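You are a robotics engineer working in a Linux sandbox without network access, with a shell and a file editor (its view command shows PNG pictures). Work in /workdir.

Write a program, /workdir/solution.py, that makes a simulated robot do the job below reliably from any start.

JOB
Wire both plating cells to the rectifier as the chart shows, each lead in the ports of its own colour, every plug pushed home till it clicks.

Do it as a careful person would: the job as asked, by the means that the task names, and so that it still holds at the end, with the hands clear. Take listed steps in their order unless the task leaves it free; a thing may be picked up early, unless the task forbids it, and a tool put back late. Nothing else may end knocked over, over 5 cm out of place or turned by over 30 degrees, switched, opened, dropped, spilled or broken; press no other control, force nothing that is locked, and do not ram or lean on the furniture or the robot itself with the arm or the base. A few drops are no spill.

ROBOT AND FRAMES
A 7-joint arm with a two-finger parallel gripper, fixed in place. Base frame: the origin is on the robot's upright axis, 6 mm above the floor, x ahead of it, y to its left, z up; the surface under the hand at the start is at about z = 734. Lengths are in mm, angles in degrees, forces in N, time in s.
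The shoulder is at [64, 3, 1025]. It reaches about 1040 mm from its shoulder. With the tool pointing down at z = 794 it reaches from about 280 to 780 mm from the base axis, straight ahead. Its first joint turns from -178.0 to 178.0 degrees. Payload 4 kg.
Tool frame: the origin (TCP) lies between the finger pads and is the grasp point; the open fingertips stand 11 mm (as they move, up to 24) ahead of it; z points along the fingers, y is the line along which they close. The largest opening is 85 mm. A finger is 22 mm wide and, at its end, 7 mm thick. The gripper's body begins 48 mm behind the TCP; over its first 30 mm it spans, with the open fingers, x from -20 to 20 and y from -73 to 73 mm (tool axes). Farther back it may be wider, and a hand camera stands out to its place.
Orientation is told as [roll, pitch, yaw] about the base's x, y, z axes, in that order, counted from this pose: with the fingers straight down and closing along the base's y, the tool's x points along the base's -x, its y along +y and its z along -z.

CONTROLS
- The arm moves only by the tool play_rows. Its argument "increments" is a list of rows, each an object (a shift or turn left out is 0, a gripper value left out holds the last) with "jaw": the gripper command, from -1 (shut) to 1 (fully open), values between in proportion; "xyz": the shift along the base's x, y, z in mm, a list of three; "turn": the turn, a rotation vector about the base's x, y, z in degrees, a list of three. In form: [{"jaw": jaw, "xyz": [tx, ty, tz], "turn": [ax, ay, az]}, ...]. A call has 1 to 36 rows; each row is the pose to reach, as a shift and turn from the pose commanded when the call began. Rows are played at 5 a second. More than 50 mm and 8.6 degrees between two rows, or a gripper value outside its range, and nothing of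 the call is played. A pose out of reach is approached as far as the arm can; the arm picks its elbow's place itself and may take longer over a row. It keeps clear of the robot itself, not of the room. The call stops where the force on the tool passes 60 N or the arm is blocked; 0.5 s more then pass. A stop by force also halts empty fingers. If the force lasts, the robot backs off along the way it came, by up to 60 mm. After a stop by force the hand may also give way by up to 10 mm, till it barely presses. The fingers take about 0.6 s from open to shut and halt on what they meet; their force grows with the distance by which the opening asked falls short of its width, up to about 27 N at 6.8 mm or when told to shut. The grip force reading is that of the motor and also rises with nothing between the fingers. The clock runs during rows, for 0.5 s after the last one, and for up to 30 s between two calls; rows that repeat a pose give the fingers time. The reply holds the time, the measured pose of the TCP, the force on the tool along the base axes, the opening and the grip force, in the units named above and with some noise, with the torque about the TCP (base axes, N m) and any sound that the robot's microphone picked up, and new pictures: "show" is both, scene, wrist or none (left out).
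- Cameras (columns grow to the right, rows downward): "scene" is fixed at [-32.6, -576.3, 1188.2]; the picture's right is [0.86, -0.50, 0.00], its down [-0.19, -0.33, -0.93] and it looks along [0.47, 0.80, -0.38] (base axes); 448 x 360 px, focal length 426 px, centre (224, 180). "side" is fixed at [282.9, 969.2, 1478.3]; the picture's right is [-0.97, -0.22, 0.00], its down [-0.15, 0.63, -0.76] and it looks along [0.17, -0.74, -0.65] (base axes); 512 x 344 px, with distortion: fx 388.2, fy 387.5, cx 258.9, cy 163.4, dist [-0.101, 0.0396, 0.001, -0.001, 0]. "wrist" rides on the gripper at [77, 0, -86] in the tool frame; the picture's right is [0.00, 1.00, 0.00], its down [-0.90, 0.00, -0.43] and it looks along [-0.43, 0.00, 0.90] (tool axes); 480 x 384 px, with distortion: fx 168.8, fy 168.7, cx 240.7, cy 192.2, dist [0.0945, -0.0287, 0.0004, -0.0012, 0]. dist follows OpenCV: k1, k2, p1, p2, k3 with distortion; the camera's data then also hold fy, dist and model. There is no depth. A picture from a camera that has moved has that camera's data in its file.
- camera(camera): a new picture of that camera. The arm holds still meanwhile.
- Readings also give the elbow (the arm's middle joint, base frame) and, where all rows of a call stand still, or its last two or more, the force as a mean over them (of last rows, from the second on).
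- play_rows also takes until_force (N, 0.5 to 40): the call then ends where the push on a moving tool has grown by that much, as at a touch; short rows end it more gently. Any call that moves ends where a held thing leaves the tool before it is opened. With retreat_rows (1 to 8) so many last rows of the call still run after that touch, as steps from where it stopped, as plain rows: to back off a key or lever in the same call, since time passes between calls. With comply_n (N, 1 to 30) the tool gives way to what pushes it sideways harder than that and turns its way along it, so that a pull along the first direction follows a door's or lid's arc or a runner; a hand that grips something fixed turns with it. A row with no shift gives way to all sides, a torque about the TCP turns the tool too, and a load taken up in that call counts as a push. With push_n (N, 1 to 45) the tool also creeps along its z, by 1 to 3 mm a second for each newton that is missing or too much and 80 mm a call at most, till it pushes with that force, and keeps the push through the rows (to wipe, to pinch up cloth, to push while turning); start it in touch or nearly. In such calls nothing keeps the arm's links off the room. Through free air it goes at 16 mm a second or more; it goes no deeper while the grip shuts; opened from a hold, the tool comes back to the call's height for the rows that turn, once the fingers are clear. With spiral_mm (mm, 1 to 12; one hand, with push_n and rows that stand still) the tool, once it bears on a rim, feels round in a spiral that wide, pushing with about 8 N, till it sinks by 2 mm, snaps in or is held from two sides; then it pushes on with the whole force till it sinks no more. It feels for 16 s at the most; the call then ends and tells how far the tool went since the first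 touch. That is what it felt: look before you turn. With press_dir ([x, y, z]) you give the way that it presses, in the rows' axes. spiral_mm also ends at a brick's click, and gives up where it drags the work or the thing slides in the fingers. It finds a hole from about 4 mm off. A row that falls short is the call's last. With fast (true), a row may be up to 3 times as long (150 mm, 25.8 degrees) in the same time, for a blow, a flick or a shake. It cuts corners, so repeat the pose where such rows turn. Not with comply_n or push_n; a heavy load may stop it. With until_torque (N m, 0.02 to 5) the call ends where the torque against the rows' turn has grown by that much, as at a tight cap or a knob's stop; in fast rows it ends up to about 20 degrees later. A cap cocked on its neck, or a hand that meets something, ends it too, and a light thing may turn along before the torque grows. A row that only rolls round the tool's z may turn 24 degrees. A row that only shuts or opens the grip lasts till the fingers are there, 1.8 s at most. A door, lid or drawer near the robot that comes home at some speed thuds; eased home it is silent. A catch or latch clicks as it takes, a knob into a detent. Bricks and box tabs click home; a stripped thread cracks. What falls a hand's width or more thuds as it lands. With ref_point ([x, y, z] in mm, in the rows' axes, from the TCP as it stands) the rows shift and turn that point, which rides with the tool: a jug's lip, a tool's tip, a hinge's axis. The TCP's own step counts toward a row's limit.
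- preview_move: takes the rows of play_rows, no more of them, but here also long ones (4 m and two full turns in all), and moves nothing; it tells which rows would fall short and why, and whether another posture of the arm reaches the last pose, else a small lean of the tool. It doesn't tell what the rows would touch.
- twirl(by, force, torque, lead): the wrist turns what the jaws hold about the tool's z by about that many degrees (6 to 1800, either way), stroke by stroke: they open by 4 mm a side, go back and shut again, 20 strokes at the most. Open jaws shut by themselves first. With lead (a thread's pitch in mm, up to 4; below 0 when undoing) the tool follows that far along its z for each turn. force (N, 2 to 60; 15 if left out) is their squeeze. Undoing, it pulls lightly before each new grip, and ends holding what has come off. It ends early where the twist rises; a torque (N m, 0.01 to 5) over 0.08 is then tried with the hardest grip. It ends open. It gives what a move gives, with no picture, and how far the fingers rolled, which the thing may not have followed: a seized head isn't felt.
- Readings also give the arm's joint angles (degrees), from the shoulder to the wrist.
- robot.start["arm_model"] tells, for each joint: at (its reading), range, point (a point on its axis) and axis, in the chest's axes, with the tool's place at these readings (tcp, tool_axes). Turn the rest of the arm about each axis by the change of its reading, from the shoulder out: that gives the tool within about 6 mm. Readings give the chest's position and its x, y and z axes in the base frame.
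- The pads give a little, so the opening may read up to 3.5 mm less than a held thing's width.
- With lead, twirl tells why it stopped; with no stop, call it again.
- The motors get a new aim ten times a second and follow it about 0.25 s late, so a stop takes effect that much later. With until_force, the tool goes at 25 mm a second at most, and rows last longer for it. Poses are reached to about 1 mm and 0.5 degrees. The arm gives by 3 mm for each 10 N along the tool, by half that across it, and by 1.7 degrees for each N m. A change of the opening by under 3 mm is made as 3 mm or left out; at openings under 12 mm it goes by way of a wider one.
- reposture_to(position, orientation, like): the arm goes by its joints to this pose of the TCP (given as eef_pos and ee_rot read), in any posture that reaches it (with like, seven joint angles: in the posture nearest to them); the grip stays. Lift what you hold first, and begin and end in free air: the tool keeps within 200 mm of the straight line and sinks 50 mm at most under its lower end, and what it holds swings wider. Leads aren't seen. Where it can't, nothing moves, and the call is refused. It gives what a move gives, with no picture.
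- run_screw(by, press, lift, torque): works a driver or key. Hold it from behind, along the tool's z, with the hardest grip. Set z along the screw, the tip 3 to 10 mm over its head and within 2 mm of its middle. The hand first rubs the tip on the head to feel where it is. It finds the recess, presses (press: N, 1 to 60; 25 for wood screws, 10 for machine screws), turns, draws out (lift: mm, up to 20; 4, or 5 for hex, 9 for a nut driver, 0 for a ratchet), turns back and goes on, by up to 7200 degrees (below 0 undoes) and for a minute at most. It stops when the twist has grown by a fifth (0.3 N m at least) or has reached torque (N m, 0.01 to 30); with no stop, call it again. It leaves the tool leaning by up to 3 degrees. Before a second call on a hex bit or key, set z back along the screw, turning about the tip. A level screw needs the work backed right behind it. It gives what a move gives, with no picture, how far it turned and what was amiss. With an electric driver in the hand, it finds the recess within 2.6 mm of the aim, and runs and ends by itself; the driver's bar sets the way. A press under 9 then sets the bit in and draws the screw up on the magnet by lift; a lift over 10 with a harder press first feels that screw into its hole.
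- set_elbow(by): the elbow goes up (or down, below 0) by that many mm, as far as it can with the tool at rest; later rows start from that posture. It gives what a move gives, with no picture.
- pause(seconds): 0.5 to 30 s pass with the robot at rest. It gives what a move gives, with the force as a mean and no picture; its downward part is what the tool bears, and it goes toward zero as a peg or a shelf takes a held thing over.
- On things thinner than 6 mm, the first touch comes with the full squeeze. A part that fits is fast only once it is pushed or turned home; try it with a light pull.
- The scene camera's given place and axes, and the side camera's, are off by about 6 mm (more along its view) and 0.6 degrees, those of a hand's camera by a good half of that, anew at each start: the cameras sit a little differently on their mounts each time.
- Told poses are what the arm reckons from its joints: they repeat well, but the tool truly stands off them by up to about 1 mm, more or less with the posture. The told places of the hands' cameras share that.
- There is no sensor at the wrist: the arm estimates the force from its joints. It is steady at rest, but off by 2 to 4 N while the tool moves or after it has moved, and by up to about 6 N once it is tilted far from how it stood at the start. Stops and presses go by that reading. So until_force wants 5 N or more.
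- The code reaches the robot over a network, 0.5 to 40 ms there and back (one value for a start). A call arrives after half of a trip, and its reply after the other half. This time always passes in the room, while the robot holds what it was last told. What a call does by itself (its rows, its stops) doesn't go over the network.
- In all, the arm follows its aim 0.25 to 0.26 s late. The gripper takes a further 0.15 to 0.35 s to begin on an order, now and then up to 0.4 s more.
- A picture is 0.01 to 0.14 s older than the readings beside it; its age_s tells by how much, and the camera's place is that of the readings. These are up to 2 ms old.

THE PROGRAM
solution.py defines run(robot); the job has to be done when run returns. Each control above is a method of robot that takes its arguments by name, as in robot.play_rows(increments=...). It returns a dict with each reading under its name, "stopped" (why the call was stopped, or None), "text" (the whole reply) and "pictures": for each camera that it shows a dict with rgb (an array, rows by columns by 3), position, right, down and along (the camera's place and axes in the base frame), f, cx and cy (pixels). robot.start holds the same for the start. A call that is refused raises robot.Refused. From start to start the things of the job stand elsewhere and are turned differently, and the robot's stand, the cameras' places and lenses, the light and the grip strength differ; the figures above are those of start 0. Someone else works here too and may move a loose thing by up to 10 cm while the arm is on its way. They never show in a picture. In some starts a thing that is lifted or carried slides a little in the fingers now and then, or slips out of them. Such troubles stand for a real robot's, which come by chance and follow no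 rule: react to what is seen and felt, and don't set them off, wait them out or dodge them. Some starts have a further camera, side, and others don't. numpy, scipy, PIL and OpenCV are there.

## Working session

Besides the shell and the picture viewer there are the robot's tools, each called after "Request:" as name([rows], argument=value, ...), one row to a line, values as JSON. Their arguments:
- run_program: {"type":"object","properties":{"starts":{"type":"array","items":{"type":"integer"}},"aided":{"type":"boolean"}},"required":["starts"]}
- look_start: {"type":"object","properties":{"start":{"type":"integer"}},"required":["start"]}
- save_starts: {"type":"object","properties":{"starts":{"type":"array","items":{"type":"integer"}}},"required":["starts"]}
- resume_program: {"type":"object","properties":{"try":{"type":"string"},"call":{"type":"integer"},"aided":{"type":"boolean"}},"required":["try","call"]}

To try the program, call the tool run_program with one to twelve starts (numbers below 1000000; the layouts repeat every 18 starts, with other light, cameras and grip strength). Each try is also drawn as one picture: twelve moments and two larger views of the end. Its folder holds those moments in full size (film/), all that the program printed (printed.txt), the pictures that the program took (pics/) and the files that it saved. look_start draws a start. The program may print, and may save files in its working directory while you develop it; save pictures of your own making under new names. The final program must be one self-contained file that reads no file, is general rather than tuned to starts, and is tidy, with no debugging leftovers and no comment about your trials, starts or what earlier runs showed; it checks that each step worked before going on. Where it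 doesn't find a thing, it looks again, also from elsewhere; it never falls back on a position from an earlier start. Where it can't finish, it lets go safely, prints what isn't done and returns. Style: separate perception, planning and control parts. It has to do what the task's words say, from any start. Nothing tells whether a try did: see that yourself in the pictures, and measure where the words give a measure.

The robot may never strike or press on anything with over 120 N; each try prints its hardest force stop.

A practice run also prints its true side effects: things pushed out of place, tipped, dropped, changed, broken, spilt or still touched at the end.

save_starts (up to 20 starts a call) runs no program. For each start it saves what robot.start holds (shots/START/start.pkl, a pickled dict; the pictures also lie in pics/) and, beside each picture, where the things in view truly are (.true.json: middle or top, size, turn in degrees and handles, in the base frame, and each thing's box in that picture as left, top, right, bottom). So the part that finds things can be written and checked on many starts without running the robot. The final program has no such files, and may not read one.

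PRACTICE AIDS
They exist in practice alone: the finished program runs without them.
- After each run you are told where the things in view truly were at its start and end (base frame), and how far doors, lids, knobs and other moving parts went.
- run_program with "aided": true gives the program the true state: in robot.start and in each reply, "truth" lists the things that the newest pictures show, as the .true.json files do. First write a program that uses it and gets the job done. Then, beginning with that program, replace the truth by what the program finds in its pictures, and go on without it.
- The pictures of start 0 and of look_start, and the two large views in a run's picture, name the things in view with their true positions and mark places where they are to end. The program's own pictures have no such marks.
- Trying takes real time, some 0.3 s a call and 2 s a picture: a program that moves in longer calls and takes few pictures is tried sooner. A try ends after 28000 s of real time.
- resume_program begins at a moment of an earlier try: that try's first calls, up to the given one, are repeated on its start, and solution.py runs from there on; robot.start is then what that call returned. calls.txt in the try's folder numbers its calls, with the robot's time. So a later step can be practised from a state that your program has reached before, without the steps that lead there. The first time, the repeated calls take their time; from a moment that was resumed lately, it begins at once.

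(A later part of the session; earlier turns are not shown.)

```bash
cd /workdir && cat src/30_panels.py src/40_leads.py
```

```text
# ---- The rectifier, the cells and their ports ----------------------------------------

def find_rectifier(view):
    """Rough frame of the rectifier's panel, from its blue top; None if it is not in view."""
    step, (depth, half_width, height) = 5.0, RECTIFIER_BOXES[0][1]
    span = np.arange(-1000.0, 1000.0, step)
    plane = grid(span, span, [height])
    rgb, seen = view.read(plane, cv2.blur(view.rgb, (3, 3)), view.free)
    blue = hues(rgb)[2] * seen
    best_score, best = 0.55, None
    for yaw in np.arange(0.0, 180.0, 1.5):
        along, across = np.abs(turned_grid(190, yaw, step))
        top = (along < depth / 2) & (across < half_width)
        around = (along < depth / 2 + 25) & (across < half_width + 25) & ~top
        score = mean_over(blue, top) - 1.5 * mean_over(blue, around)
        if score.max() > best_score:
            best_score, best = score.max(), (plane.reshape(-1, 3)[score.argmax()] * [1, 1, 0], yaw)
    if best is None:
        return None
    middle, yaw = best
    if ahead(yaw) @ (middle - view.place) < 0:
        yaw -= 180.0
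    return Frame(middle - depth / 2 * ahead(yaw), yaw)


def panel_print(view, seen, points):
    """A panel seen from straight ahead, in 1 mm cells: its colours and how strongly it is printed on."""
    rgb, shown = view.read(points, view.rgb, seen)
    paleness = cv2.GaussianBlur(rgb.min(axis=-1), (0, 0), 0.7)
    blank = cv2.morphologyEx(paleness, cv2.MORPH_CLOSE, np.ones((35, 35), np.uint8))
    return rgb, (1.0 - paleness / (blank + 1e-3)) * shown


def find_port_row(view, seen, unit, slack):
    """Rough places of a row of discs that is spaced like the unit's ports, or None."""
    reach = max(unit.offsets) + slack + 25
    ys, zs = np.arange(-reach, reach + 1), PORT_HEIGHT + np.arange(-slack - 20, slack + 21)
    radius = np.hypot(*turned_grid(18, 0.0))
    sight = unit.foot + PORT_HEIGHT * UP - view.place

    def at_ports(image):
        return np.array([ndimage.shift(image, (-offset, 0), order=0) for offset in unit.offsets])

    best_score, best = 0.5, None
    for depth in np.arange(-slack, slack + 1, 10.0):
        points = unit.foot + grid([0.0], ys, zs) + depth * sight / np.linalg.norm(sight)
        rgb, ink = panel_print(view, seen, points)
        ink = ramp(ink, 0.15, 0.5)
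        disc = mean_over(ink, radius < PORT_RADIUS - 1) - mean_over(ink, abs(radius - PORT_RADIUS - 3.5) < 2)
        score = at_ports(0.6 * ndimage.maximum_filter(disc, 7) + 0.4 * disc).mean(axis=0)
        for hue in hues(rgb)[:2]:
            score *= at_ports(mean_over(hue, radius < PORT_RADIUS - 2)).max(axis=0) > 0.5
        if score.max() > best_score:
            middle = points.reshape(-1, 3)[score.argmax()]
            near = [np.abs(points - middle - [0, offset, 0]).max(axis=-1) < 7 for offset in unit.offsets]
            best_score, best = score.max(), [points[cells][disc[cells].argmax()] for cells in near if cells.any()]
    return best if best and len(best) == len(unit.offsets) else None


def fit_disc(view, place, seen):
    """Middle of the port's disc near a place, within the panel's plane; None unless it shows clearly."""
    turns = np.radians(np.arange(0, 360, 10))
    spokes = np.stack([0 * turns, np.cos(turns), np.sin(turns)], axis=-1)
    paleness, radius = view.rgb.min(axis=-1), PORT_RADIUS
    for slack in (6.0, 4.0, 3.5):
        radii = radius + np.arange(-slack, slack + 0.1, 0.25)
        values, shown = view.read(place + spokes[:, None] * radii[:, None], paleness, seen)
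        if shown.min() < 0.99:
            return None
        rise = np.maximum(np.diff(ndimage.gaussian_filter1d(values, 2.0, axis=1), axis=1), 0.0) ** 3
        edge = rise @ (radii[1:] - 0.125) / (rise.sum(axis=1) + 1e-12)
        terms = np.column_stack([np.ones(len(spokes)), spokes[:, 1:]])
        fit = least_squares(lambda x: terms @ x - edge, [radius, 0, 0], loss="cauchy", f_scale=0.3)
        radius, place = fit.x[0], place + [0.0, *fit.x[1:]]
        if abs(radius - PORT_RADIUS) > 2.5:
            return None
    contrast = np.median(values[:, 0]) / (np.median(values[:, -1]) + 1e-3)
    return place if np.quantile(np.abs(fit.fun), 0.85) < 0.8 and contrast < 0.75 else None


def sight_ports(view, unit, slack):
    """(view, unit, port number, pixel) for each of the unit's ports that shows clearly."""
    sight = unit.foot + PORT_HEIGHT * UP - view.place
    distance = np.linalg.norm(sight)
    if distance > 420 or sight[0] < 0.35 * distance:
        return []
    seen = view.beside([box for other in view.bench.units if other is not unit for box in other.boxes], 2.0)
    places = find_port_row(view, seen, unit, slack) if slack else list(unit.port_places)
    discs = [fit_disc(view, place, seen) for place in places or []]
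    return [(view, unit, k, view.project(disc)) for k, disc in enumerate(discs) if disc is not None]


def sight_fingertips(views):
    """(view, tool-frame point, pixel) for the inner corner of each open fingertip."""
    view = views[0]
    still = np.median([other.rgb.mean(axis=-1) for other in views], axis=0)
    span = np.arange(-12.0, 12.1, 0.2)

    def edge(points):
        profile = view.read(view.from_tool(points), still)[0].mean(axis=0)
        steepest = np.diff(profile)[14:-14].argmax() + 14
        part = profile[steepest - 14:steepest + 15]
        return np.interp((part[0] + part[-1]) / 2, np.maximum.accumulate(part), span[steepest - 14:steepest + 15])

    found = []
    for side in (1, -1):
        corner = np.array([OPEN_FINGERTIP[0], side * (view.opening / 2 + OPEN_FINGERTIP[1]), OPEN_FINGERTIP[2]])
        x, y, z = corner
        for _ in range(2):
            x += edge(grid(x + span, y + side * np.arange(2.0, 4.6, 0.5), [z]).swapaxes(0, 1))
            y -= side * edge(grid(x - np.arange(3.0, 9.0), y - side * span, [z]))
        found.append((view, corner, view.project_from_tool([x, y, z])))
    return found


def adjust_bench(bench, sightings, fingertips=()):
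    """Fit the bench frame, the cells' places and the hand camera's error to what was seen.

    Returns the typical miss in pixels.
    """
    cells = bench.units[1:]
    start = np.concatenate([bench.mount, bench.frame.origin, [bench.frame.yaw], *[c.foot[:2] for c in cells]])
    by_view = [(view, list(group)) for view, group in itertools.groupby(sightings, lambda s: s[0])]

    def misses(x):
        bench.mount, bench.frame = x[:6].copy(), Frame(x[6:9].copy(), x[9])
        for cell, foot in zip(cells, x[10:].reshape(-1, 2)):
            cell.foot = np.array([*foot, 0.0])
        places = {unit: unit.port_places for unit in bench.units}
        pixels = [view.project([places[unit][k] for _, unit, k, _ in group]) - [s[3] for s in group]
                  for view, group in by_view]
        priors = [x[:3] / 12.0, x[3:6] / 1.2, (x[6:] - start[6:]) / 100.0]
        priors += 4 * [view.project_from_tool(point) - pixel for view, point, pixel in fingertips]
        return np.concatenate([np.concatenate(pixels).ravel(), *priors])

    fit = least_squares(misses, start, loss="soft_l1", f_scale=0.3)
    return float(np.median(np.hypot(*misses(fit.x)[:2 * len(sightings)].reshape(-1, 2).T)))


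def read_ports(bench, sightings):
    """The twelve ports with their colours and metals, three to each channel and cell."""
    ring = grid([0.0], [-6.0, 0.0, 6.0], [-6.0, 6.0])
    groups = []
    for unit in bench.units:
        for first in range(0, len(unit.offsets), 3):
            places = unit.port_places[first:first + 3]
            views = [[view for view, u, k, _ in sightings if u is unit and k == first + n] for n in range(3)]
            if not all(views):
                raise Trouble("not all ports were seen")
            looks = []
            for place, shown_in in zip(places, views):
                red, yellow, _ = hues(np.array([view.read(place + ring, view.rgb)[0] for view in shown_in]))
                looks.append({"red": red.mean(), "yellow": yellow.mean(), "black": 0.0})
            colours = max(itertools.permutations(COLOURS), key=lambda order: sum(map(dict.get, looks, order)))
            groups.append((unit is bench.units[0], label_width(views[1], places[1]), places, colours))
    groups.sort(key=lambda group: group[:2])
    return [Port(place, colour, metal, "channel" if on_rectifier else "cell")
            for (on_rectifier, _, places, colours), metal in zip(groups, itertools.cycle(("zinc", "nickel")))
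            for place, colour in zip(places, colours)]


def label_width(views, place):
    """Width of the metal's name that is printed below a middle port; zinc is the shorter word."""
    ys = np.arange(-52.0, 53.0)
    points = place + grid([0.0], ys, np.arange(-30.0, -17.0))
    ink = np.median([panel_print(view, view.free, points)[1].mean(axis=1) for view in views], axis=0)
    return float(np.ptp(ys[ink >= 0.5 * ink.max()]))


# ---- The leads -----------------------------------------------------------------------

CORD_STEP = 5.0
LOST_LEAD_COST = 80.0
SURELY_SEEN = 0.45                 # a plug's score


def lead_colours(view, width):
    """For each pixel, how much it looks like each of the COLOURS and like brass; dark counts up to that width."""
    rgb = cv2.GaussianBlur(view.rgb, (0, 0), 0.5)
    red, yellow, _ = hues(rgb)
    size = 2 * int(width / 2 * view.picture["f"] / view.place[2]) + 5
    light = rgb.max(axis=-1)
    ground = cv2.morphologyEx(cv2.GaussianBlur(light, (0, 0), 1.0), cv2.MORPH_CLOSE,
                              cv2.getStructuringElement(cv2.MORPH_ELLIPSE, (size, size)))
    grey = ramp((light - rgb.min(axis=-1)) / (light + 0.08), 0.32, 0.16)
    brass = ramp((rgb[..., :2].min(axis=-1) - rgb[..., 2]) / (light + 0.08), 0.02, 0.2)
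    return np.dstack([red, ramp(light / (ground + 1e-3), 0.9, 0.62) * grey, yellow, brass])


def lead_evidence(view):
    return view, lead_colours(view, 32.0), view.beside(view.bench.boxes, 3.0)


class LeadMap:
    """The bench seen from above: where the views agree on a lead's colour, and at what height."""

    CELL = 2.0
    XS, YS = np.arange(-600.0, 80.0, CELL), np.arange(-640.0, 640.0, CELL)
    HEIGHTS = CORD_RADIUS + np.arange(-40.0, 61.0, 5.0)

    def __init__(self, views):
        self.views = views
        self.plane = grid(self.XS, self.YS, [0.0])
        self.evidence = [lead_evidence(view) for view in views]
        self.plugs = self._layer([self._flattened(*each) for each in self.evidence], PLUG_HALF_WIDTH, 0.0)
        flats = [self._flattened(view, lead_colours(view, 8.0), seen) for view, _, seen in self.evidence]
        layers = np.array([self._layer(flats, z, 0.0 if z == CORD_RADIUS else 0.8) for z in self.HEIGHTS])
        self.cords, self.heights = layers.max(axis=0), self.HEIGHTS[layers.argmax(axis=0)]

    def _flattened(self, view, colours, seen):
        """A view laid onto the bench top: its weighted colours, and the weight."""
        colours, seen = view.read(self.plane, colours, seen)
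        weight = seen * (view.place[2] / np.linalg.norm(self.plane - view.place, axis=-1)) ** 3
        return (np.dstack([np.sqrt(colours), np.ones_like(seen)]) * weight[..., None]).astype(np.float32)

    def _layer(self, flats, z, doubt):
        """The views' vote at one height; the doubt is the part of the strongest vote that is left out."""
        votes = []
        for view, flat in zip(self.views, flats):
            scale = 1.0 - z / view.place[2]
            row, column = (1.0 - scale) * self._cells(view.place)
            votes.append(cv2.warpAffine(flat, np.array([[scale, 0, column], [0, scale, row]]), flat.shape[1::-1]))
        total, left_out = np.sum(votes, axis=0), doubt * np.max(votes, axis=0)[..., :-1]
        return ((total[..., :-1] - left_out) / (total[..., -1:] - left_out + 0.03 + 0.2 * doubt)) ** 2

    def _cells(self, points):
        return np.moveaxis((points[..., :2] - [self.XS[0], self.YS[0]]) / self.CELL, -1, 0)

    def read(self, layer, colour, points):
        return ndimage.map_coordinates(layer[..., COLOURS.index(colour)], self._cells(points), order=1)


def plug_like_spots(lead_map, colour, count):
    """Frames of the blobs that look most like a plug's body, with a cord at one end and a pin at the other."""
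    image, brass = lead_map.plugs[..., COLOURS.index(colour)], lead_map.plugs[..., -1]
    yaws, scores = np.arange(-180.0, 180.0, 10.0), []
    for yaw in yaws:
        along, across = turned_grid(56, yaw, lead_map.CELL)
        across = np.abs(across)
        body = (np.abs(along) < PLUG_HALF_LENGTH - 1) & (across < PLUG_HALF_WIDTH - 1)
        shoulders = (np.abs(np.abs(along) - PLUG_HALF_LENGTH - 11) < 5) & (np.abs(across - 8) < 3)
        flanks = (np.abs(along) < PLUG_HALF_LENGTH) & (np.abs(across - PLUG_HALF_WIDTH - 7) < 2)
        cord, beyond = (np.abs(along + 27) < 10) & (across < 2), (np.abs(along - 32) < 10) & (across < 2)
        parts = ((body, 1.0), (shoulders, -0.7), (flanks, -0.4), (cord, 0.2), (beyond, -0.2))
        kernel = sum(weight * part / part.sum() for part, weight in parts)
        pin = mean_over(brass, (np.abs(along - PIN_TIP + 8) < 5) & (across < 2))
        scores.append(cv2.filter2D(image, -1, kernel.astype(np.float32)) * (0.6 + 0.4 * np.sqrt(pin.clip(0.0))))
    score, which = np.max(scores, axis=0), np.argmax(scores, axis=0)
    spots = []
    while len(spots) < count and score.max() > 0.15:
        cell = np.unravel_index(score.argmax(), score.shape)
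        spots.append(Frame(lead_map.plane[cell] + PLUG_HALF_WIDTH * UP, yaws[which[cell]]))
        score[(np.abs(spots[-1].inward(lead_map.plane)[..., :2]) < [27, 12]).all(axis=-1)] = 0.0
    return spots


def depth_inside(outline, pixels):
    """How far the pixels lie inside the convex hull of the outline's points."""
    hull = outline[cv2.convexHull(outline.astype(np.float32), returnPoints=False).ravel()]
    edges = np.roll(hull, -1, axis=0) - hull
    normals = edges[:, ::-1] * [-1, 1] / (np.linalg.norm(edges, axis=1, keepdims=True) + 1e-9)
    return (pixels @ normals.T - (hull * normals).sum(axis=1)).min(axis=1)


class Silhouette:
    """The pixels around a plug in one view, to be compared with the plug's shape."""

    BODY = corners((-PLUG_HALF_LENGTH, -6.7, -6.5), (PLUG_HALF_LENGTH, 6.7, 6.5))
    SLEEVE = np.vstack([corners((-15, -4, -3), (-14, 4, 3)), corners((PLUG_TAIL - 8, -2, -2), (PLUG_TAIL, 2, 1))])
    PIN = corners((PLUG_HALF_LENGTH, -2, -1.5), (PIN_TIP - 1, 2, 1.5))
    SURROUNDINGS = corners((PLUG_TAIL - 6, -13, -8), (PIN_TIP + 4, 13, 8))

    def __init__(self, view, colours, seen, colour, frame):
        self.view = view
        outline = view.project(frame.outward(self.SURROUNDINGS))
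        low, high = np.clip([outline.min(axis=0), outline.max(axis=0) + 1], 0, seen.shape[::-1]).astype(int)
        rows, columns = np.mgrid[low[1]:high[1], low[0]:high[0]].reshape(2, -1)
        pixels, values = np.column_stack([columns, rows]), colours[rows, columns]
        covered = sum(values[:, COLOURS.index(other)] for other in ("red", "yellow") if other != colour) > 0.5
        near_pin = depth_inside(view.project(frame.outward(self.PIN)), pixels) > -3
        keep = (seen[rows, columns] > 0) & (near_pin | ~covered) & (depth_inside(outline, pixels) > 0)
        self.pixels, self.own, self.brass = pixels[keep], values[keep, COLOURS.index(colour)], values[keep, -1]
        self.outside_weight = 0.5 if colour == "black" else 1.0      # shadows are as dark as a black plug

    def shape(self, frame):
        """For each pixel, how far it shows the plug's plastic, its pin, and what lies around them."""
        body, sleeve, pin = (0.5 + 0.5 * np.tanh(depth_inside(self.view.project(frame.outward(part)), self.pixels))
                             for part in (self.BODY, self.SLEEVE, self.PIN))
        plastic = np.maximum(body, sleeve)
        return plastic, pin * (1.0 - plastic), (1.0 - pin) * (1.0 - plastic)

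    def misfit(self, frame):
        plastic, pin, around = self.shape(frame)
        return plastic @ (1.0 - self.own) + self.outside_weight * around @ self.own - 2.0 * pin @ (self.brass - 0.3)


def fit_plug(evidence, colour, frame):
    """The plug lying near a frame, fitted to (view, colours, seen) of some views, with a score up to 1."""
    def moved(x):
        return Frame(frame.outward([x[0], x[1], 0.0]), wrap(frame.yaw + 3.0 * x[2]))

    for _ in range(2):
        patches = [Silhouette(*each, colour, frame) for each in evidence]
        patches = [patch for patch in patches if len(patch.own) > 100]
        patches = sorted(patches, key=lambda patch: np.linalg.norm(patch.view.place - frame.origin))[:3]
        if not patches:
            return Plug(colour, frame, 0.0)
        fit = minimize(lambda x: sum(patch.misfit(moved(x)) for patch in patches) + 0.1 * x @ x, np.zeros(3),
                       method="Nelder-Mead", options={"initial_simplex": 2.0 * np.eye(4, 3), "xatol": 0.15, "fatol": 1})
        frame = moved(fit.x)
    own, brass = np.concatenate([(patch.own, patch.brass) for patch in patches], axis=1)
    plastic, pin, around = np.concatenate([patch.shape(frame) for patch in patches], axis=1) ** 4
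    contrast = own @ plastic / (plastic.sum() + 5.0) - own @ around / (around.sum() + 5.0)
    return Plug(colour, frame, contrast * (0.5 + 0.5 * ramp(brass @ pin / (pin.sum() + 0.1), 0.05, 0.3)))


def trace_cord(lead_map, plug, others):
    """Follow the cord from a plug by a beam search over smooth curves.

    Returns {plug reached, or None for an open end: (cost, points)}.
    """
    turns = np.array([0.0, -5.0, 5.0, -11.0, 11.0, -19.0, 19.0, -30.0, 30.0])
    places, yaws, costs = plug.tail[None], np.array([plug.frame.yaw + 180.0]), np.zeros(1)
    history, ends = [], {}

    def path(index):
        points = []
        for layer, parents in reversed(history):
            points.append(layer[index])
            index = parents[index]
        return np.array([plug.tail, *reversed(points)])

    for length in np.arange(CORD_STEP, 1.1 * CORD_LENGTH, CORD_STEP):
        yaws = (yaws[:, None] + turns).ravel()
        places = np.repeat(places, len(turns), axis=0) + CORD_STEP * ahead(yaws)
        support = lead_map.read(lead_map.cords, plug.colour, places)
        costs = (costs[:, None] + (turns / 35.0) ** 2).ravel() + (1.0 - support) ** 3
        order = np.argsort(costs)
        keys = np.round(np.column_stack([places[order, :2] / 2.5, yaws[order] % 360 / 10])) @ [1e5, 1e2, 1]
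        keep = order[np.sort(np.unique(keys, return_index=True)[1])[:1500]]
        places, yaws, costs = places[keep], yaws[keep], costs[keep]
        history.append((places, keep // len(turns)))
        if length == CORD_LENGTH:
            ends[None] = costs[0], path(0)
        for other in others if length > 0.7 * CORD_LENGTH else []:
            totals = (costs + (np.linalg.norm((places - other.tail)[:, :2], axis=1) / 4.0) ** 2
                      + (wrap(yaws - other.frame.yaw) / 25.0) ** 2 + ((length - CORD_LENGTH) / 20.0) ** 2)
            if other not in ends or totals.min() < ends[other][0]:
                ends[other] = totals.min(), path(totals.argmin())
    return ends


def looks_empty(lead_map, port):
    """Whether the nearest views of a port agree that no plug of its colour is in it."""
    points, shares = port.seat.outward(grid(np.arange(-34.0, -5.0, 2.0), [-1.0, 1.0], [0.0])), []
    for view, colours, _ in sorted(lead_map.evidence, key=lambda each: np.linalg.norm(each[0].place - port.place))[:3]:
        colours, seen = view.read(points, colours, view.free)
        if seen.min() > 0.99:
            shares.append(colours[..., COLOURS.index(port.colour)].mean())
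    return max(shares, default=1.0) < 0.45


def gaps_between(points, others):
    """Level distances from each point to each of the others."""
    return np.linalg.norm(points[:, None, :2] - others[None, :, :2], axis=-1)


def find_leads(lead_map, colour, wired):
    """The leads of a colour that best explain the map, as pairs of plugs; wired are the ports that hold one.

    A plug that is only inferred from its cord gets the score 0.
    """
    plugs = [Plug(colour, port.seat, port=port) for port in wired]
    for spot in plug_like_spots(lead_map, colour, 7 - len(wired) if len(wired) < 4 else 0):
        fits = [fit_plug(lead_map.evidence, colour, Frame(spot.origin, spot.yaw + flip)) for flip in (0.0, 180.0)]
        plugs += [fit for fit in fits if fit.score > max(0.2, max(f.score for f in fits) - 0.12)]
    options = []
    for plug in plugs:
        apart = [other for other in plugs if np.linalg.norm(other.place - plug.place) > 11.0]
        for other, (cost, cord) in trace_cord(lead_map, plug, apart).items():
            doubt = 2.0 - plug.score - (other.score if other else 0.25)
            options.append((cost + 40.0 * doubt, [end for end in (plug, other) if end], cord))
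    options = [option for option in options if option[0] < LOST_LEAD_COST]

    def total_cost(choice):
        cost = sum(option[0] for option in choice) + LOST_LEAD_COST * (2 - len(choice))
        ends = [end for option in choice for end in option[1]]
        if any(np.linalg.norm(a.place - b.place) < 11.0 for a, b in itertools.combinations(ends, 2)):
            return np.inf
        if len(choice) == 2:
            cost += (gaps_between(choice[0][2], choice[1][2]).min(axis=1) < 3.0).sum()
        return cost + LOST_LEAD_COST * (len(wired) - sum(end.port is not None for end in ends))

    leads = []
    for _, ends, cord in min((c for n in range(3) for c in itertools.combinations(options, n)), key=total_cost):
        if len(ends) == 1:
            yaw = bearing(cord[-1] - cord[-3])
            ends.append(Plug(colour, Frame(np.array([*cord[-1, :2], PLUG_HALF_WIDTH]) - PLUG_TAIL * ahead(yaw), yaw), 0.0))
        cord[:, 2] = ndimage.median_filter(lead_map.read(lead_map.heights, colour, cord), 7)
        first, second = ends
        first.partner, first.cord, second.partner, second.cord = second, cord, first, cord[::-1]
        leads.append((first, second))
    return leads
```

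```bash
cd /workdir && cat src/50_planning.py src/52_cords.py src/54_holds.py src/56_order.py src/58_shift.py
```

```text
# ======================================================================================
# Planning
# ======================================================================================

CARRY_HEIGHT = 62.0                # of a held plug's axis: above the plugs that are home
LOOK_HEIGHT = 60.0                 # above a grip, for the last look
LANES = (0.0, -230.0, -310.0)      # how far out a plug may be led across the bench
DRAW_BACK = 35.0                   # takes a plug's nose out from under a cord
STAND_OFF = 12.0                   # of the pin before its port
GRIPS = (*[Grip(lean, along, 1.2, 24.0) for along in (-4.0, -9.0) for lean in (20.0, 12.0, 28.0, 36.0)],
         Grip(10.0, -3.0, 5.0, 24.0), Grip(10.0, -9.0, 5.0, 24.0))       # the best first


# ---- Room for the hand ---------------------------------------------------------------

def hand_points(opening):
    """Tool-frame points that fill the hand's outline."""
    gap = opening / 2
    parts = (((-11, gap + 8, -12), (11, FINGER_REACH)), ((-15, gap + 18, -22), (15, -12)),
             ((-20, gap + 33, -35), (20, -20)), ((-20, 60, -55), (20, -35)), ((-20, 70, -103), (20, -55)),
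             ((-38, 38, -220), (38, -85)), ((-57, 20, -122), (-35, -85)), ((40, 22, -125), (98, -80)),
             ((0, 46, -165), (80, -145)))
    boxes = [((x0, -half, z0), (x1, half, z1)) for (x0, half, z0), (x1, z1) in parts]
    return np.vstack([grid(*[np.linspace(a, b, int((b - a) / 14) + 2) for a, b in zip(*box)]).reshape(-1, 3)
                      for box in boxes])


def distance_to_boxes(points, boxes):
    low, high = np.swapaxes(boxes, 0, 1)
    outside = np.maximum(np.maximum(low - points[:, None], points[:, None] - high), 0.0)
    return float(np.sqrt((outside ** 2).sum(axis=-1).min()))


def by_lane(start, end, lane):
    """Waypoints that cross the bench no nearer to the panels than the lane's x."""
    return [start, *[pose.shifted(min(lane - pose.tcp[0], 0.0) * ahead(0.0)) for pose in (start, end)], end]


class Room:
    """Where the hand can go: the arm's reach, and the fixed things in the way."""

    HAND = hand_points(24.0)

    def __init__(self, bench, shoulder):
        self.bench, self.shoulder = bench, shoulder
        size = np.array([PLUG_HALF_LENGTH - PLUG_TAIL, PLUG_HALF_WIDTH, PLUG_HALF_WIDTH])
        self.boxes = bench.boxes + [((port.place - size) * [1, 1, 0], port.place + size * [0, 1, 1])
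                                    for port in bench.ports if port.wired]

    def reaches(self, pose):
        wrist = pose.tcp - WRIST_BEHIND_TCP * pose.axes[:, 2] - self.shoulder
        return 275.0 < np.linalg.norm(wrist) < 700.0 and abs(pose.yaw - bearing(wrist)) < 115.0

    def clearance(self, pose, held=np.zeros((0, 3))):
        return distance_to_boxes(pose.tcp + np.vstack([self.HAND, held]) @ pose.axes.T, self.boxes)

    def clearance_along(self, waypoints, held=np.zeros((0, 3))):
        return min(self.clearance(pose, held) for a, b in zip(waypoints, waypoints[1:])
                   for pose in a.steps_to(b, 15.0, 10.0))

    def admits(self, pose):
        """Whether the hand can come down to this pose from above."""
        return self.reaches(pose) and self.reaches(pose.shifted(LOOK_HEIGHT * UP)) and self.clearance(pose) > 3.0

    def viewpoint(self, target, distance, yaw, lean):
        """A pose within reach that looks at the target, as near to the given heading and lean as may be."""
        changes = sorted(itertools.product(range(-60, 61, 10), range(-24, 37, 3)), key=lambda c: abs(c[0]) + 2 * abs(c[1]))
        poses = (Pose.looking_at(np.asarray(target, float), distance, yaw + turn, lean + tilt) for turn, tilt in changes)
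        return next((pose for pose in poses if self.reaches(pose) and self.clearance(pose) > 15.0), None)

    def way_over(self, start, end):
        """Waypoints for the empty hand, high enough to pass over everything."""
        for height in range(85, 260, 25):
            way = [pose.at_height(max(pose.tcp[2], height)) for pose in (start, end)]
            if self.clearance_along(way) >= 15.0:
                break
        return [*way, end]

    def way_round(self, start, end, held, lane):
        """Waypoints for carrying a plug low over the bench and round the cells, in that lane or farther out."""
        def cost(way):
            length = sum(np.linalg.norm(a.tcp - b.tcp) for a, b in zip(way, way[1:]))
            short = sum(not self.reaches(pose) for a, b in zip(way, way[1:]) for pose in a.steps_to(b, 40.0, 20.0))
            return length - 100.0 * min(self.clearance_along(way, held), 10.0) + 500.0 * short

        return min((by_lane(start, end, min(x, lane)) for x in (0.0, -110.0, -150.0, -190.0)), key=cost)[1:]


# ---- How a lead follows the hand -----------------------------------------------------

LINKS = 18
STIFFNESS, PLUG_FRICTION = 8500.0, 17.0       # both in terms of one link's friction on the bench


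def chain_of(plug):
    """A lead as a chain of complex points: this plug's nose, the links of the cord, the other nose."""
    part = np.linspace(0.0, 1.0, len(plug.cord))
    cord = plug.cord + np.outer(1.0 - part, plug.tail - plug.cord[0]) + np.outer(part, plug.partner.tail - plug.cord[-1])
    cord = np.interp(np.linspace(0.0, 1.0, LINKS + 1), part, cord @ [1, 1j, 0])
    return np.array([plug.nose @ [1, 1j, 0], *cord, plug.partner.nose @ [1, 1j, 0]])


def lead_from(chain, colour, ports):
    """The first plug of the lead that lies along a chain, with its ends in those ports."""
    lengths = np.arange(0.0, CORD_LENGTH + 1.0, CORD_STEP)
    flat = np.interp(lengths, np.linspace(0.0, CORD_LENGTH, LINKS + 1), chain[1:-1])
    sag = ramp(lengths, 155.0, 25.0)
    raised = np.maximum(sag * bool(ports[0]), sag[::-1] * bool(ports[1]))
    cord = np.column_stack([flat.real, flat.imag, CORD_RADIUS + (PORT_HEIGHT - CORD_RADIUS) * raised])
    plugs = []
    for (nose, tail), port, points in zip((chain[:2], chain[:-3:-1]), ports, (cord, cord[::-1])):
        yaw = np.angle(nose - tail, deg=True)
        frame = Frame(np.array([tail.real, tail.imag, PLUG_HALF_WIDTH]) - PLUG_TAIL * ahead(yaw), yaw)
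        plugs.append(Plug(colour, port.seat if port else frame, port=port, cord=points))
    plugs[0].partner, plugs[1].partner = plugs[::-1]
    return plugs[0]


def follow(chain, way, anchored):
    """A springy chain that slides on the bench, once its first link has gone along with the hand's way.

    Returns its points and its strain, the sum of the squares of what its joints were bent by.
    """
    lengths, rest = np.abs(np.diff(chain)), np.unwrap(np.angle(np.diff(chain)))
    count = np.arange(len(lengths))
    friction = np.where(count < len(count) - 2, 1.0, 500.0 if anchored else PLUG_FRICTION)
    joints = np.diff(np.eye(len(count)), axis=0)
    spring, outer = STIFFNESS * joints.T @ joints, np.maximum.outer(count, count)
    held, angles = chain[0] - way[0].tcp @ [1, 1j, 0], rest.copy()
    for pose in (step for a, b in zip(way, way[1:]) for step in a.steps_to(b, 20.0, 12.0)):
        turn = np.radians(pose.yaw - way[0].yaw)
        first, angles[0] = pose.tcp @ [1, 1j, 0] + held * np.exp(1j * turn), rest[0] + turn
        for _ in range(4):
            links = lengths * np.exp(1j * angles)
            slid = first + np.cumsum(links) - chain[1:]
            drag, swing = friction / (np.abs(slid) + 0.01), (1j * links).conj()
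            slope = (swing * np.cumsum((drag * slid)[::-1])[::-1]).real + spring @ (angles - rest)
            curve = np.outer(swing, swing.conj()).real * np.cumsum(drag[::-1])[::-1][outer] + spring
            angles[1:] -= np.clip(np.linalg.solve(curve[1:, 1:], slope[1:]), -0.3, 0.3)
        chain = first + np.cumsum(np.append(0.0, lengths * np.exp(1j * angles)))
    return chain, float((np.diff(angles - rest) ** 2).sum())


def predict(plug, link, way, port=None):
    """The plug as it will lie, and the cord's strain, after that link of its lead is moved; link 0 is the plug."""
    chain = chain_of(plug)
    near, near_strain = follow(chain[link + 1::-1], way, False) if link else (chain[:0], 0.0)
    far, far_strain = follow(chain[link:], way, bool(plug.partner.port))
    return lead_from(np.append(near[:1:-1], far), plug.colour, (port, plug.partner.port)), near_strain + far_strain


# ---- Taking hold ---------------------------------------------------------------------

def plug_outline(plug):
    """Points on the top of a plug."""
    body = grid(np.arange(-15.0, 16.0, 5.0), [-5.0, 5.0], [PLUG_HALF_WIDTH]).reshape(-1, 3)
    return plug.frame.outward(np.vstack([body, grid([-20.0, 20.0, 25.0, 29.0], [0.0], [CORD_RADIUS])]))


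@functools.lru_cache(maxsize=512)
def lead_outline(plug):
    """Points on the top of a plug's whole lead."""
    return np.vstack([plug_outline(plug), plug.cord + CORD_RADIUS * UP, plug_outline(plug.partner)])


def other_leads(plug, leads):
    return [lead[0] for lead in leads if plug not in lead]


def things_around(plug, link, leads):
    """Points of all that the fingers must keep off when they take that link of a plug's lead."""
    along = np.linspace(0.0, CORD_LENGTH, len(plug.cord)) - (link - 0.5) * CORD_LENGTH / LINKS
    ends = (plug.partner, plug) if link else (plug.partner,)
    return np.vstack([plug.cord[np.abs(along) > 50.0] + CORD_RADIUS * UP, *map(plug_outline, ends),
                      *map(lead_outline, other_leads(plug, leads))])


def intrusion(grip, frame, things):
    """How deep the points reach into the space that the fingers need for a grip; 0 if they keep clear."""
    x, y, z = frame.inward(things).T
    lean = np.radians(grip.lean)
    heel = grip.along - FINGER_HALF_WIDTH / np.cos(lean)
    sole = grip.above_bench + np.clip(x - heel - 4.0, 0.0, 22.0) * np.tan(lean)
    depth = np.minimum(FINGER_HALF_WIDTH + 5.0 - np.abs(x - grip.along),
                       grip.opening / 2 + FINGER_THICKNESS + 4.0 - np.abs(y))
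    on_top = (np.abs(y) < PLUG_HALF_WIDTH) | (z + frame.origin[2] > sole)
    return float(depth[on_top].max(initial=0.0))


def crossed(plug, things, rear):
    """Whether something lies across a plug, between that place along it and the pin's tip."""
    x, y, _ = plug.frame.inward(things).T
    return bool(((x > rear) & (x < PIN_TIP + 4.0) & (np.abs(y) < PLUG_HALF_WIDTH + 1.0)).any())


def free_grip(plug, leads, room):
    """The best grip for plugging in that takes the plug and nothing else, or None; after a failure, the next best."""
    things, failures = things_around(plug, 0, leads), room.bench.attempts_near(plug.place)
    grips = [grip for grip in GRIPS if intrusion(grip, plug.frame, things) < 1.5 and room.admits(grip.pose(plug.frame))]
    return grips[failures % len(grips)] if grips and failures < 2 and plug.score > SURELY_SEEN else None


def crowding(plug, other):
    """How likely another lead is to be in the way at a plug, up to about 3; tall things count from farther off."""
    points = lead_outline(other)
    x, y, _ = plug.frame.inward(points).T
    gap, tall = np.hypot(np.maximum(np.abs(x + 4.0) - 12.0, 0.0), y), ramp(points[:, 2], 6.0, 13.0)
    woven = (gaps_between(plug.cord[:30], points).min(axis=1) < CORD_STEP) * np.linspace(0.5, 0.0, 30)
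    return float(((2.0 + tall) * ramp(gap - 14.0 * tall, 30.0, 6.0)).max() + woven.max())


def awkwardness(plug, room):
    """How hard it is for the hand to get at a plug where it lies, leaving the cords aside."""
    clearance = 0.0
    for pose in (grip.pose(plug.frame) for grip in GRIPS[:4]):
        if clearance < 16.0 and room.reaches(pose):
            clearance = max(clearance, room.clearance(pose))
    return float(2.5 * ramp(clearance, 16.0, 0.0) + 2.0 * ramp(abs(plug.frame.yaw), 50.0, 180.0) + remoteness(plug))


def remoteness(plug):
    """How near a plug or its cord comes to the bench's edges."""
    return 5.0 * float(ramp(-plug.place[0], 290.0, 370.0) + ramp(abs(plug.place[1]), 480.0, 640.0)
                       + ramp(-plug.cord[:, 0].min(), 430.0, 540.0))


# ---- The order of the plugs ----------------------------------------------------------

@dataclass(eq=False)
class PlugIn:
    """Take a plug, lead it along a lane and push it into a port."""
    plug: Plug
    port: Port
    lane: float
    result: Plug                   # the same plug, as its lead will lie afterwards
    cost: float = 0.0
    then: list = field(default_factory=list)       # the ways to go on with this lead
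    grip: Grip = None
    draw_back: float = 0.0


def plugging(plug, port, lane, room):
    """The step that takes a plug to a port, with the step for the other end if that is loose too."""
    way = by_lane(Pose(plug.place, plug.frame.yaw), Pose(port.seat.origin), lane)
    result, strain = predict(plug, 0, way, port)
    step = PlugIn(plug, port, lane, result, awkwardness(plug, room) + min(strain, 3.0) - lane / 1500.0)
    if not plug.partner.port:
        step.then = [plugging(result.partner, room.bench.mate(port), 0.0, room)]
        step.cost += np.linalg.norm(result.partner.place - plug.partner.place) / 250.0
        step.cost += 2.5 * ramp(gaps_between(result.partner.place[None], result.cord[:45]).min(), 45.0, 20.0)
    return step


def ways_to_wire(leads, room):
    """For each lead, the best few steps to go on with; a loose lead is given the circuit on its own side."""
    bench, ways = room.bench, {lead: [] for lead in leads}
    for lead, plug in ((lead, plug) for lead in leads for plug in lead):
        if plug.partner.port and not plug.port and not bench.mate(plug.partner.port).wired:
            ways[lead] = [plugging(plug, bench.mate(plug.partner.port), 0.0, room)]
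    for colour in COLOURS:
        loose = [lead for lead in leads if lead[0].colour == colour and not (lead[0].port or lead[1].port)]
        circuits = [(port, bench.mate(port)) for port in bench.ports
                    if (port.colour, port.unit) == (colour, "cell") and not (port.wired or bench.mate(port).wired)]
        matchings = [list(zip(a, b)) for a in itertools.permutations(loose) for b in itertools.permutations(circuits)]
        for lead, ports in min(matchings, key=lambda pairs: sum(
                sum(plug.place[1] - port.place[1] for plug, port in zip(*pair)) ** 2 for pair in pairs)):
            steps = [plugging(plug, port, lane, room) for plug, port, lane in itertools.product(lead, ports, LANES)]
            steps.sort(key=lambda step: step.cost + step.then[0].cost)
            ways[lead] = steps[:2] + [next(step for step in steps[2:] if step.plug is not steps[0].plug)]
    return ways


def plan_order(leads, room):
    """The remaining steps, in the order that leaves each plug as free as may be when its turn comes."""
    in_way = functools.cache(crowding)
    start = tuple(PlugIn(None, None, 0.0, lead[0], then=steps) for lead, steps in ways_to_wire(leads, room).items())
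    plans = [(0.0, start, [])]
    while any(last.then for last in plans[0][1]):
        best = {}
        for cost, state, steps in plans:
            begun = sum(bool(last.port and last.then) for last in state)
            for k, step in ((k, step) for k, last in enumerate(state) for step in last.then):
                others = state[:k] + state[k + 1:]
                total = cost + step.cost + 0.1 * begun + sum(in_way(step.plug, other.result) for other in others)
                if not steps:
                    step.grip = free_grip(step.plug, leads, room)
                    total += 0.6 * (step.grip is None) + 0.5 * room.bench.attempts_near(step.plug.place)
                    total -= 0.1 * bool(step.plug.partner.port)
                after = (*others[:k], step, *others[k:])
                key = tuple(last if last.then else None for last in after)
                if key not in best or total < best[key][0]:
                    best[key] = total, after, [*steps, step]
        plans = list(best.values())
    return plans[0][2]


# ---- Moving a plug into the open -----------------------------------------------------

@dataclass
class Shift:
    """Take a lead by its plug (link 0) or by its cord, and lay the plug where it can be taken well."""
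    plug: Plug
    link: int
    grip: Grip
    way: list


def holds(plug, link, leads, room):
    """(cost, link, grip, pose) for the best hold on a link of the cord, or on each end of the plug's body."""
    chain, things = chain_of(plug), things_around(plug, link, leads)
    middle, direction = chain[link:link + 2].mean(), chain[link] - chain[link + 1]
    frame = Frame(np.array([middle.real, middle.imag, PLUG_HALF_WIDTH]), np.angle(direction, deg=True))
    frame, heights, opening = (frame, [0.3], 14.0) if link else (plug.frame, [1.2, 5.0], 22.0)
    found = []
    for alongs in ([0.0],) if link else ([-3.0, -10.0, -15.0, -19.0], [4.0, 10.0, 15.0, 19.0]):
        options = []
        for along, height, lean, side in itertools.product(alongs, heights, (0.0, 12.0, 25.0, 38.0), (1, -1)):
            grip = Grip(lean, side * along, height, opening)
            facing = Frame(frame.origin, wrap(frame.yaw + 90.0 - 90.0 * side))
            cost = (0.4 * intrusion(grip, facing, things) + (abs(along) / 25.0) ** 2 + lean * (1.0 + height) / 300.0
                    + height / 40.0 + abs(facing.yaw) / 600.0)
            options.append((cost, grip, grip.pose(facing)))
        for cost, grip, pose in sorted(options, key=lambda option: option[0]):
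            if room.admits(pose):
                found.append((cost + 1.5 * room.bench.attempts_near(pose.tcp) + (link > 0) + link / 25.0, link, grip, pose))
                break
    return found


def snagging(way, others):
    """How much the fingers would plough through other leads on their way along the bench."""
    track = np.array([pose.tcp for pose in way[0].steps_to(way[-1], 12.0, 360.0)])
    return sum((4.0 if other.port or other.partner.port else 1.5)
               * ramp(gaps_between(track, lead_outline(other)).min(), 22.0, 10.0) for other in others)


def shifts(plug, hold, leads, coming):
    """(cost, shift, predicted plug) for the moves from a hold; coming are leads as they are going to lie."""
    hold_cost, link, grip, start = hold
    others = other_leads(plug, leads)
    loose = [end for other in others for end in (other, other.partner) if not end.port]
    lifted = link == 0 and abs(grip.along) < 12.0 and not crossed(plug, things_around(plug, 0, leads), PLUG_TAIL)
    rise = (CARRY_HEIGHT - PLUG_HALF_WIDTH if lifted else 6.0 if link else 2.0) * UP
    turns = {0.0, -40.0, 40.0, float(np.clip(-plug.frame.yaw, -110.0, 110.0))} if link < 4 else {0.0}
    for distance, heading, turn in itertools.product((40.0, 70.0, 105.0, 145.0, 190.0), range(0, 360, 24), turns):
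        end = Pose(start.tcp + distance * ahead(heading), start.yaw + turn, start.lean)
        way = [start, start.shifted(rise), end.shifted(rise), end.shifted((3.0 if link else 1.0) * UP)]
        cost = hold_cost + distance / 400.0 + abs(turn) / 300.0 + (0.0 if lifted else snagging(way, others))
        slack = CORD_LENGTH * (1.0 - link / LINKS) - np.linalg.norm(end.tcp - plug.partner.tail)
        if slack < 50.0 and plug.partner.port:
            continue
        result, strain = predict(plug, link, [start, end])
        cost += 3.0 * strain + sum(crowding(result, other) for other in others + coming)
        cost += 0.5 * sum(crowding(end, result) - crowding(end, plug) for end in loose)
        if not plug.partner.port:
            cost += remoteness(result.partner) + 0.7 * sum(
                crowding(result.partner, other) - crowding(plug.partner, other) for other in others + coming)
        cost += 2.5 * ramp(gaps_between(result.place[None], result.cord[20:]).min(), 45.0, 20.0)
        yield cost, Shift(plug, link, grip, way), result


def plan_shift(plug, links, leads, room, coming, worth):
    """The best shift by one of those links that costs less than it is worth, or None."""
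    found = sorted((hold for link in links for hold in holds(plug, link, leads, room)), key=lambda hold: hold[0])
    options = [option for hold in found[:5] if hold[0] < worth for option in shifts(plug, hold, leads, coming)]
    best = None
    for cost, shift, result in sorted(options, key=lambda option: option[0]):
        if cost >= worth:
            break
        cost += awkwardness(result, room)
        if cost < worth and room.admits(shift.way[-1]) and room.clearance_along(shift.way) > 3.0:
            best, worth = shift, cost
    return best


def plan_step(leads, room):
    """What to do next: plug in, or first move a plug that is not free or is about to be covered."""
    order = plan_order(leads, room)
    if not order:
        raise Trouble("no lead was found for the empty ports")
    step, plug = order[0], order[0].plug
    if not step.grip:
        links = ([0] if plug.score > SURELY_SEEN else []) + [2, 3, 4, 6, 8, 10, 12]
        shift = plan_shift(plug, links, leads, room, [], np.inf)
        if not shift:
            room.bench.attempts.append(plug.place)
            raise Trouble(f"a {plug.colour} plug lies where it cannot be taken")
        return shift
    for other in (end for lead in leads if plug not in lead for end in lead if not end.port):
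        risk = crowding(other, step.result)
        if risk > 1.3 and not step.then and free_grip(other, leads, room):
            shift = plan_shift(other, [0], leads, room, [step.result], risk - 0.4)
            if shift:
                return shift
    step.draw_back = DRAW_BACK * crossed(plug, things_around(plug, 0, leads), 0.0)
    return step
```

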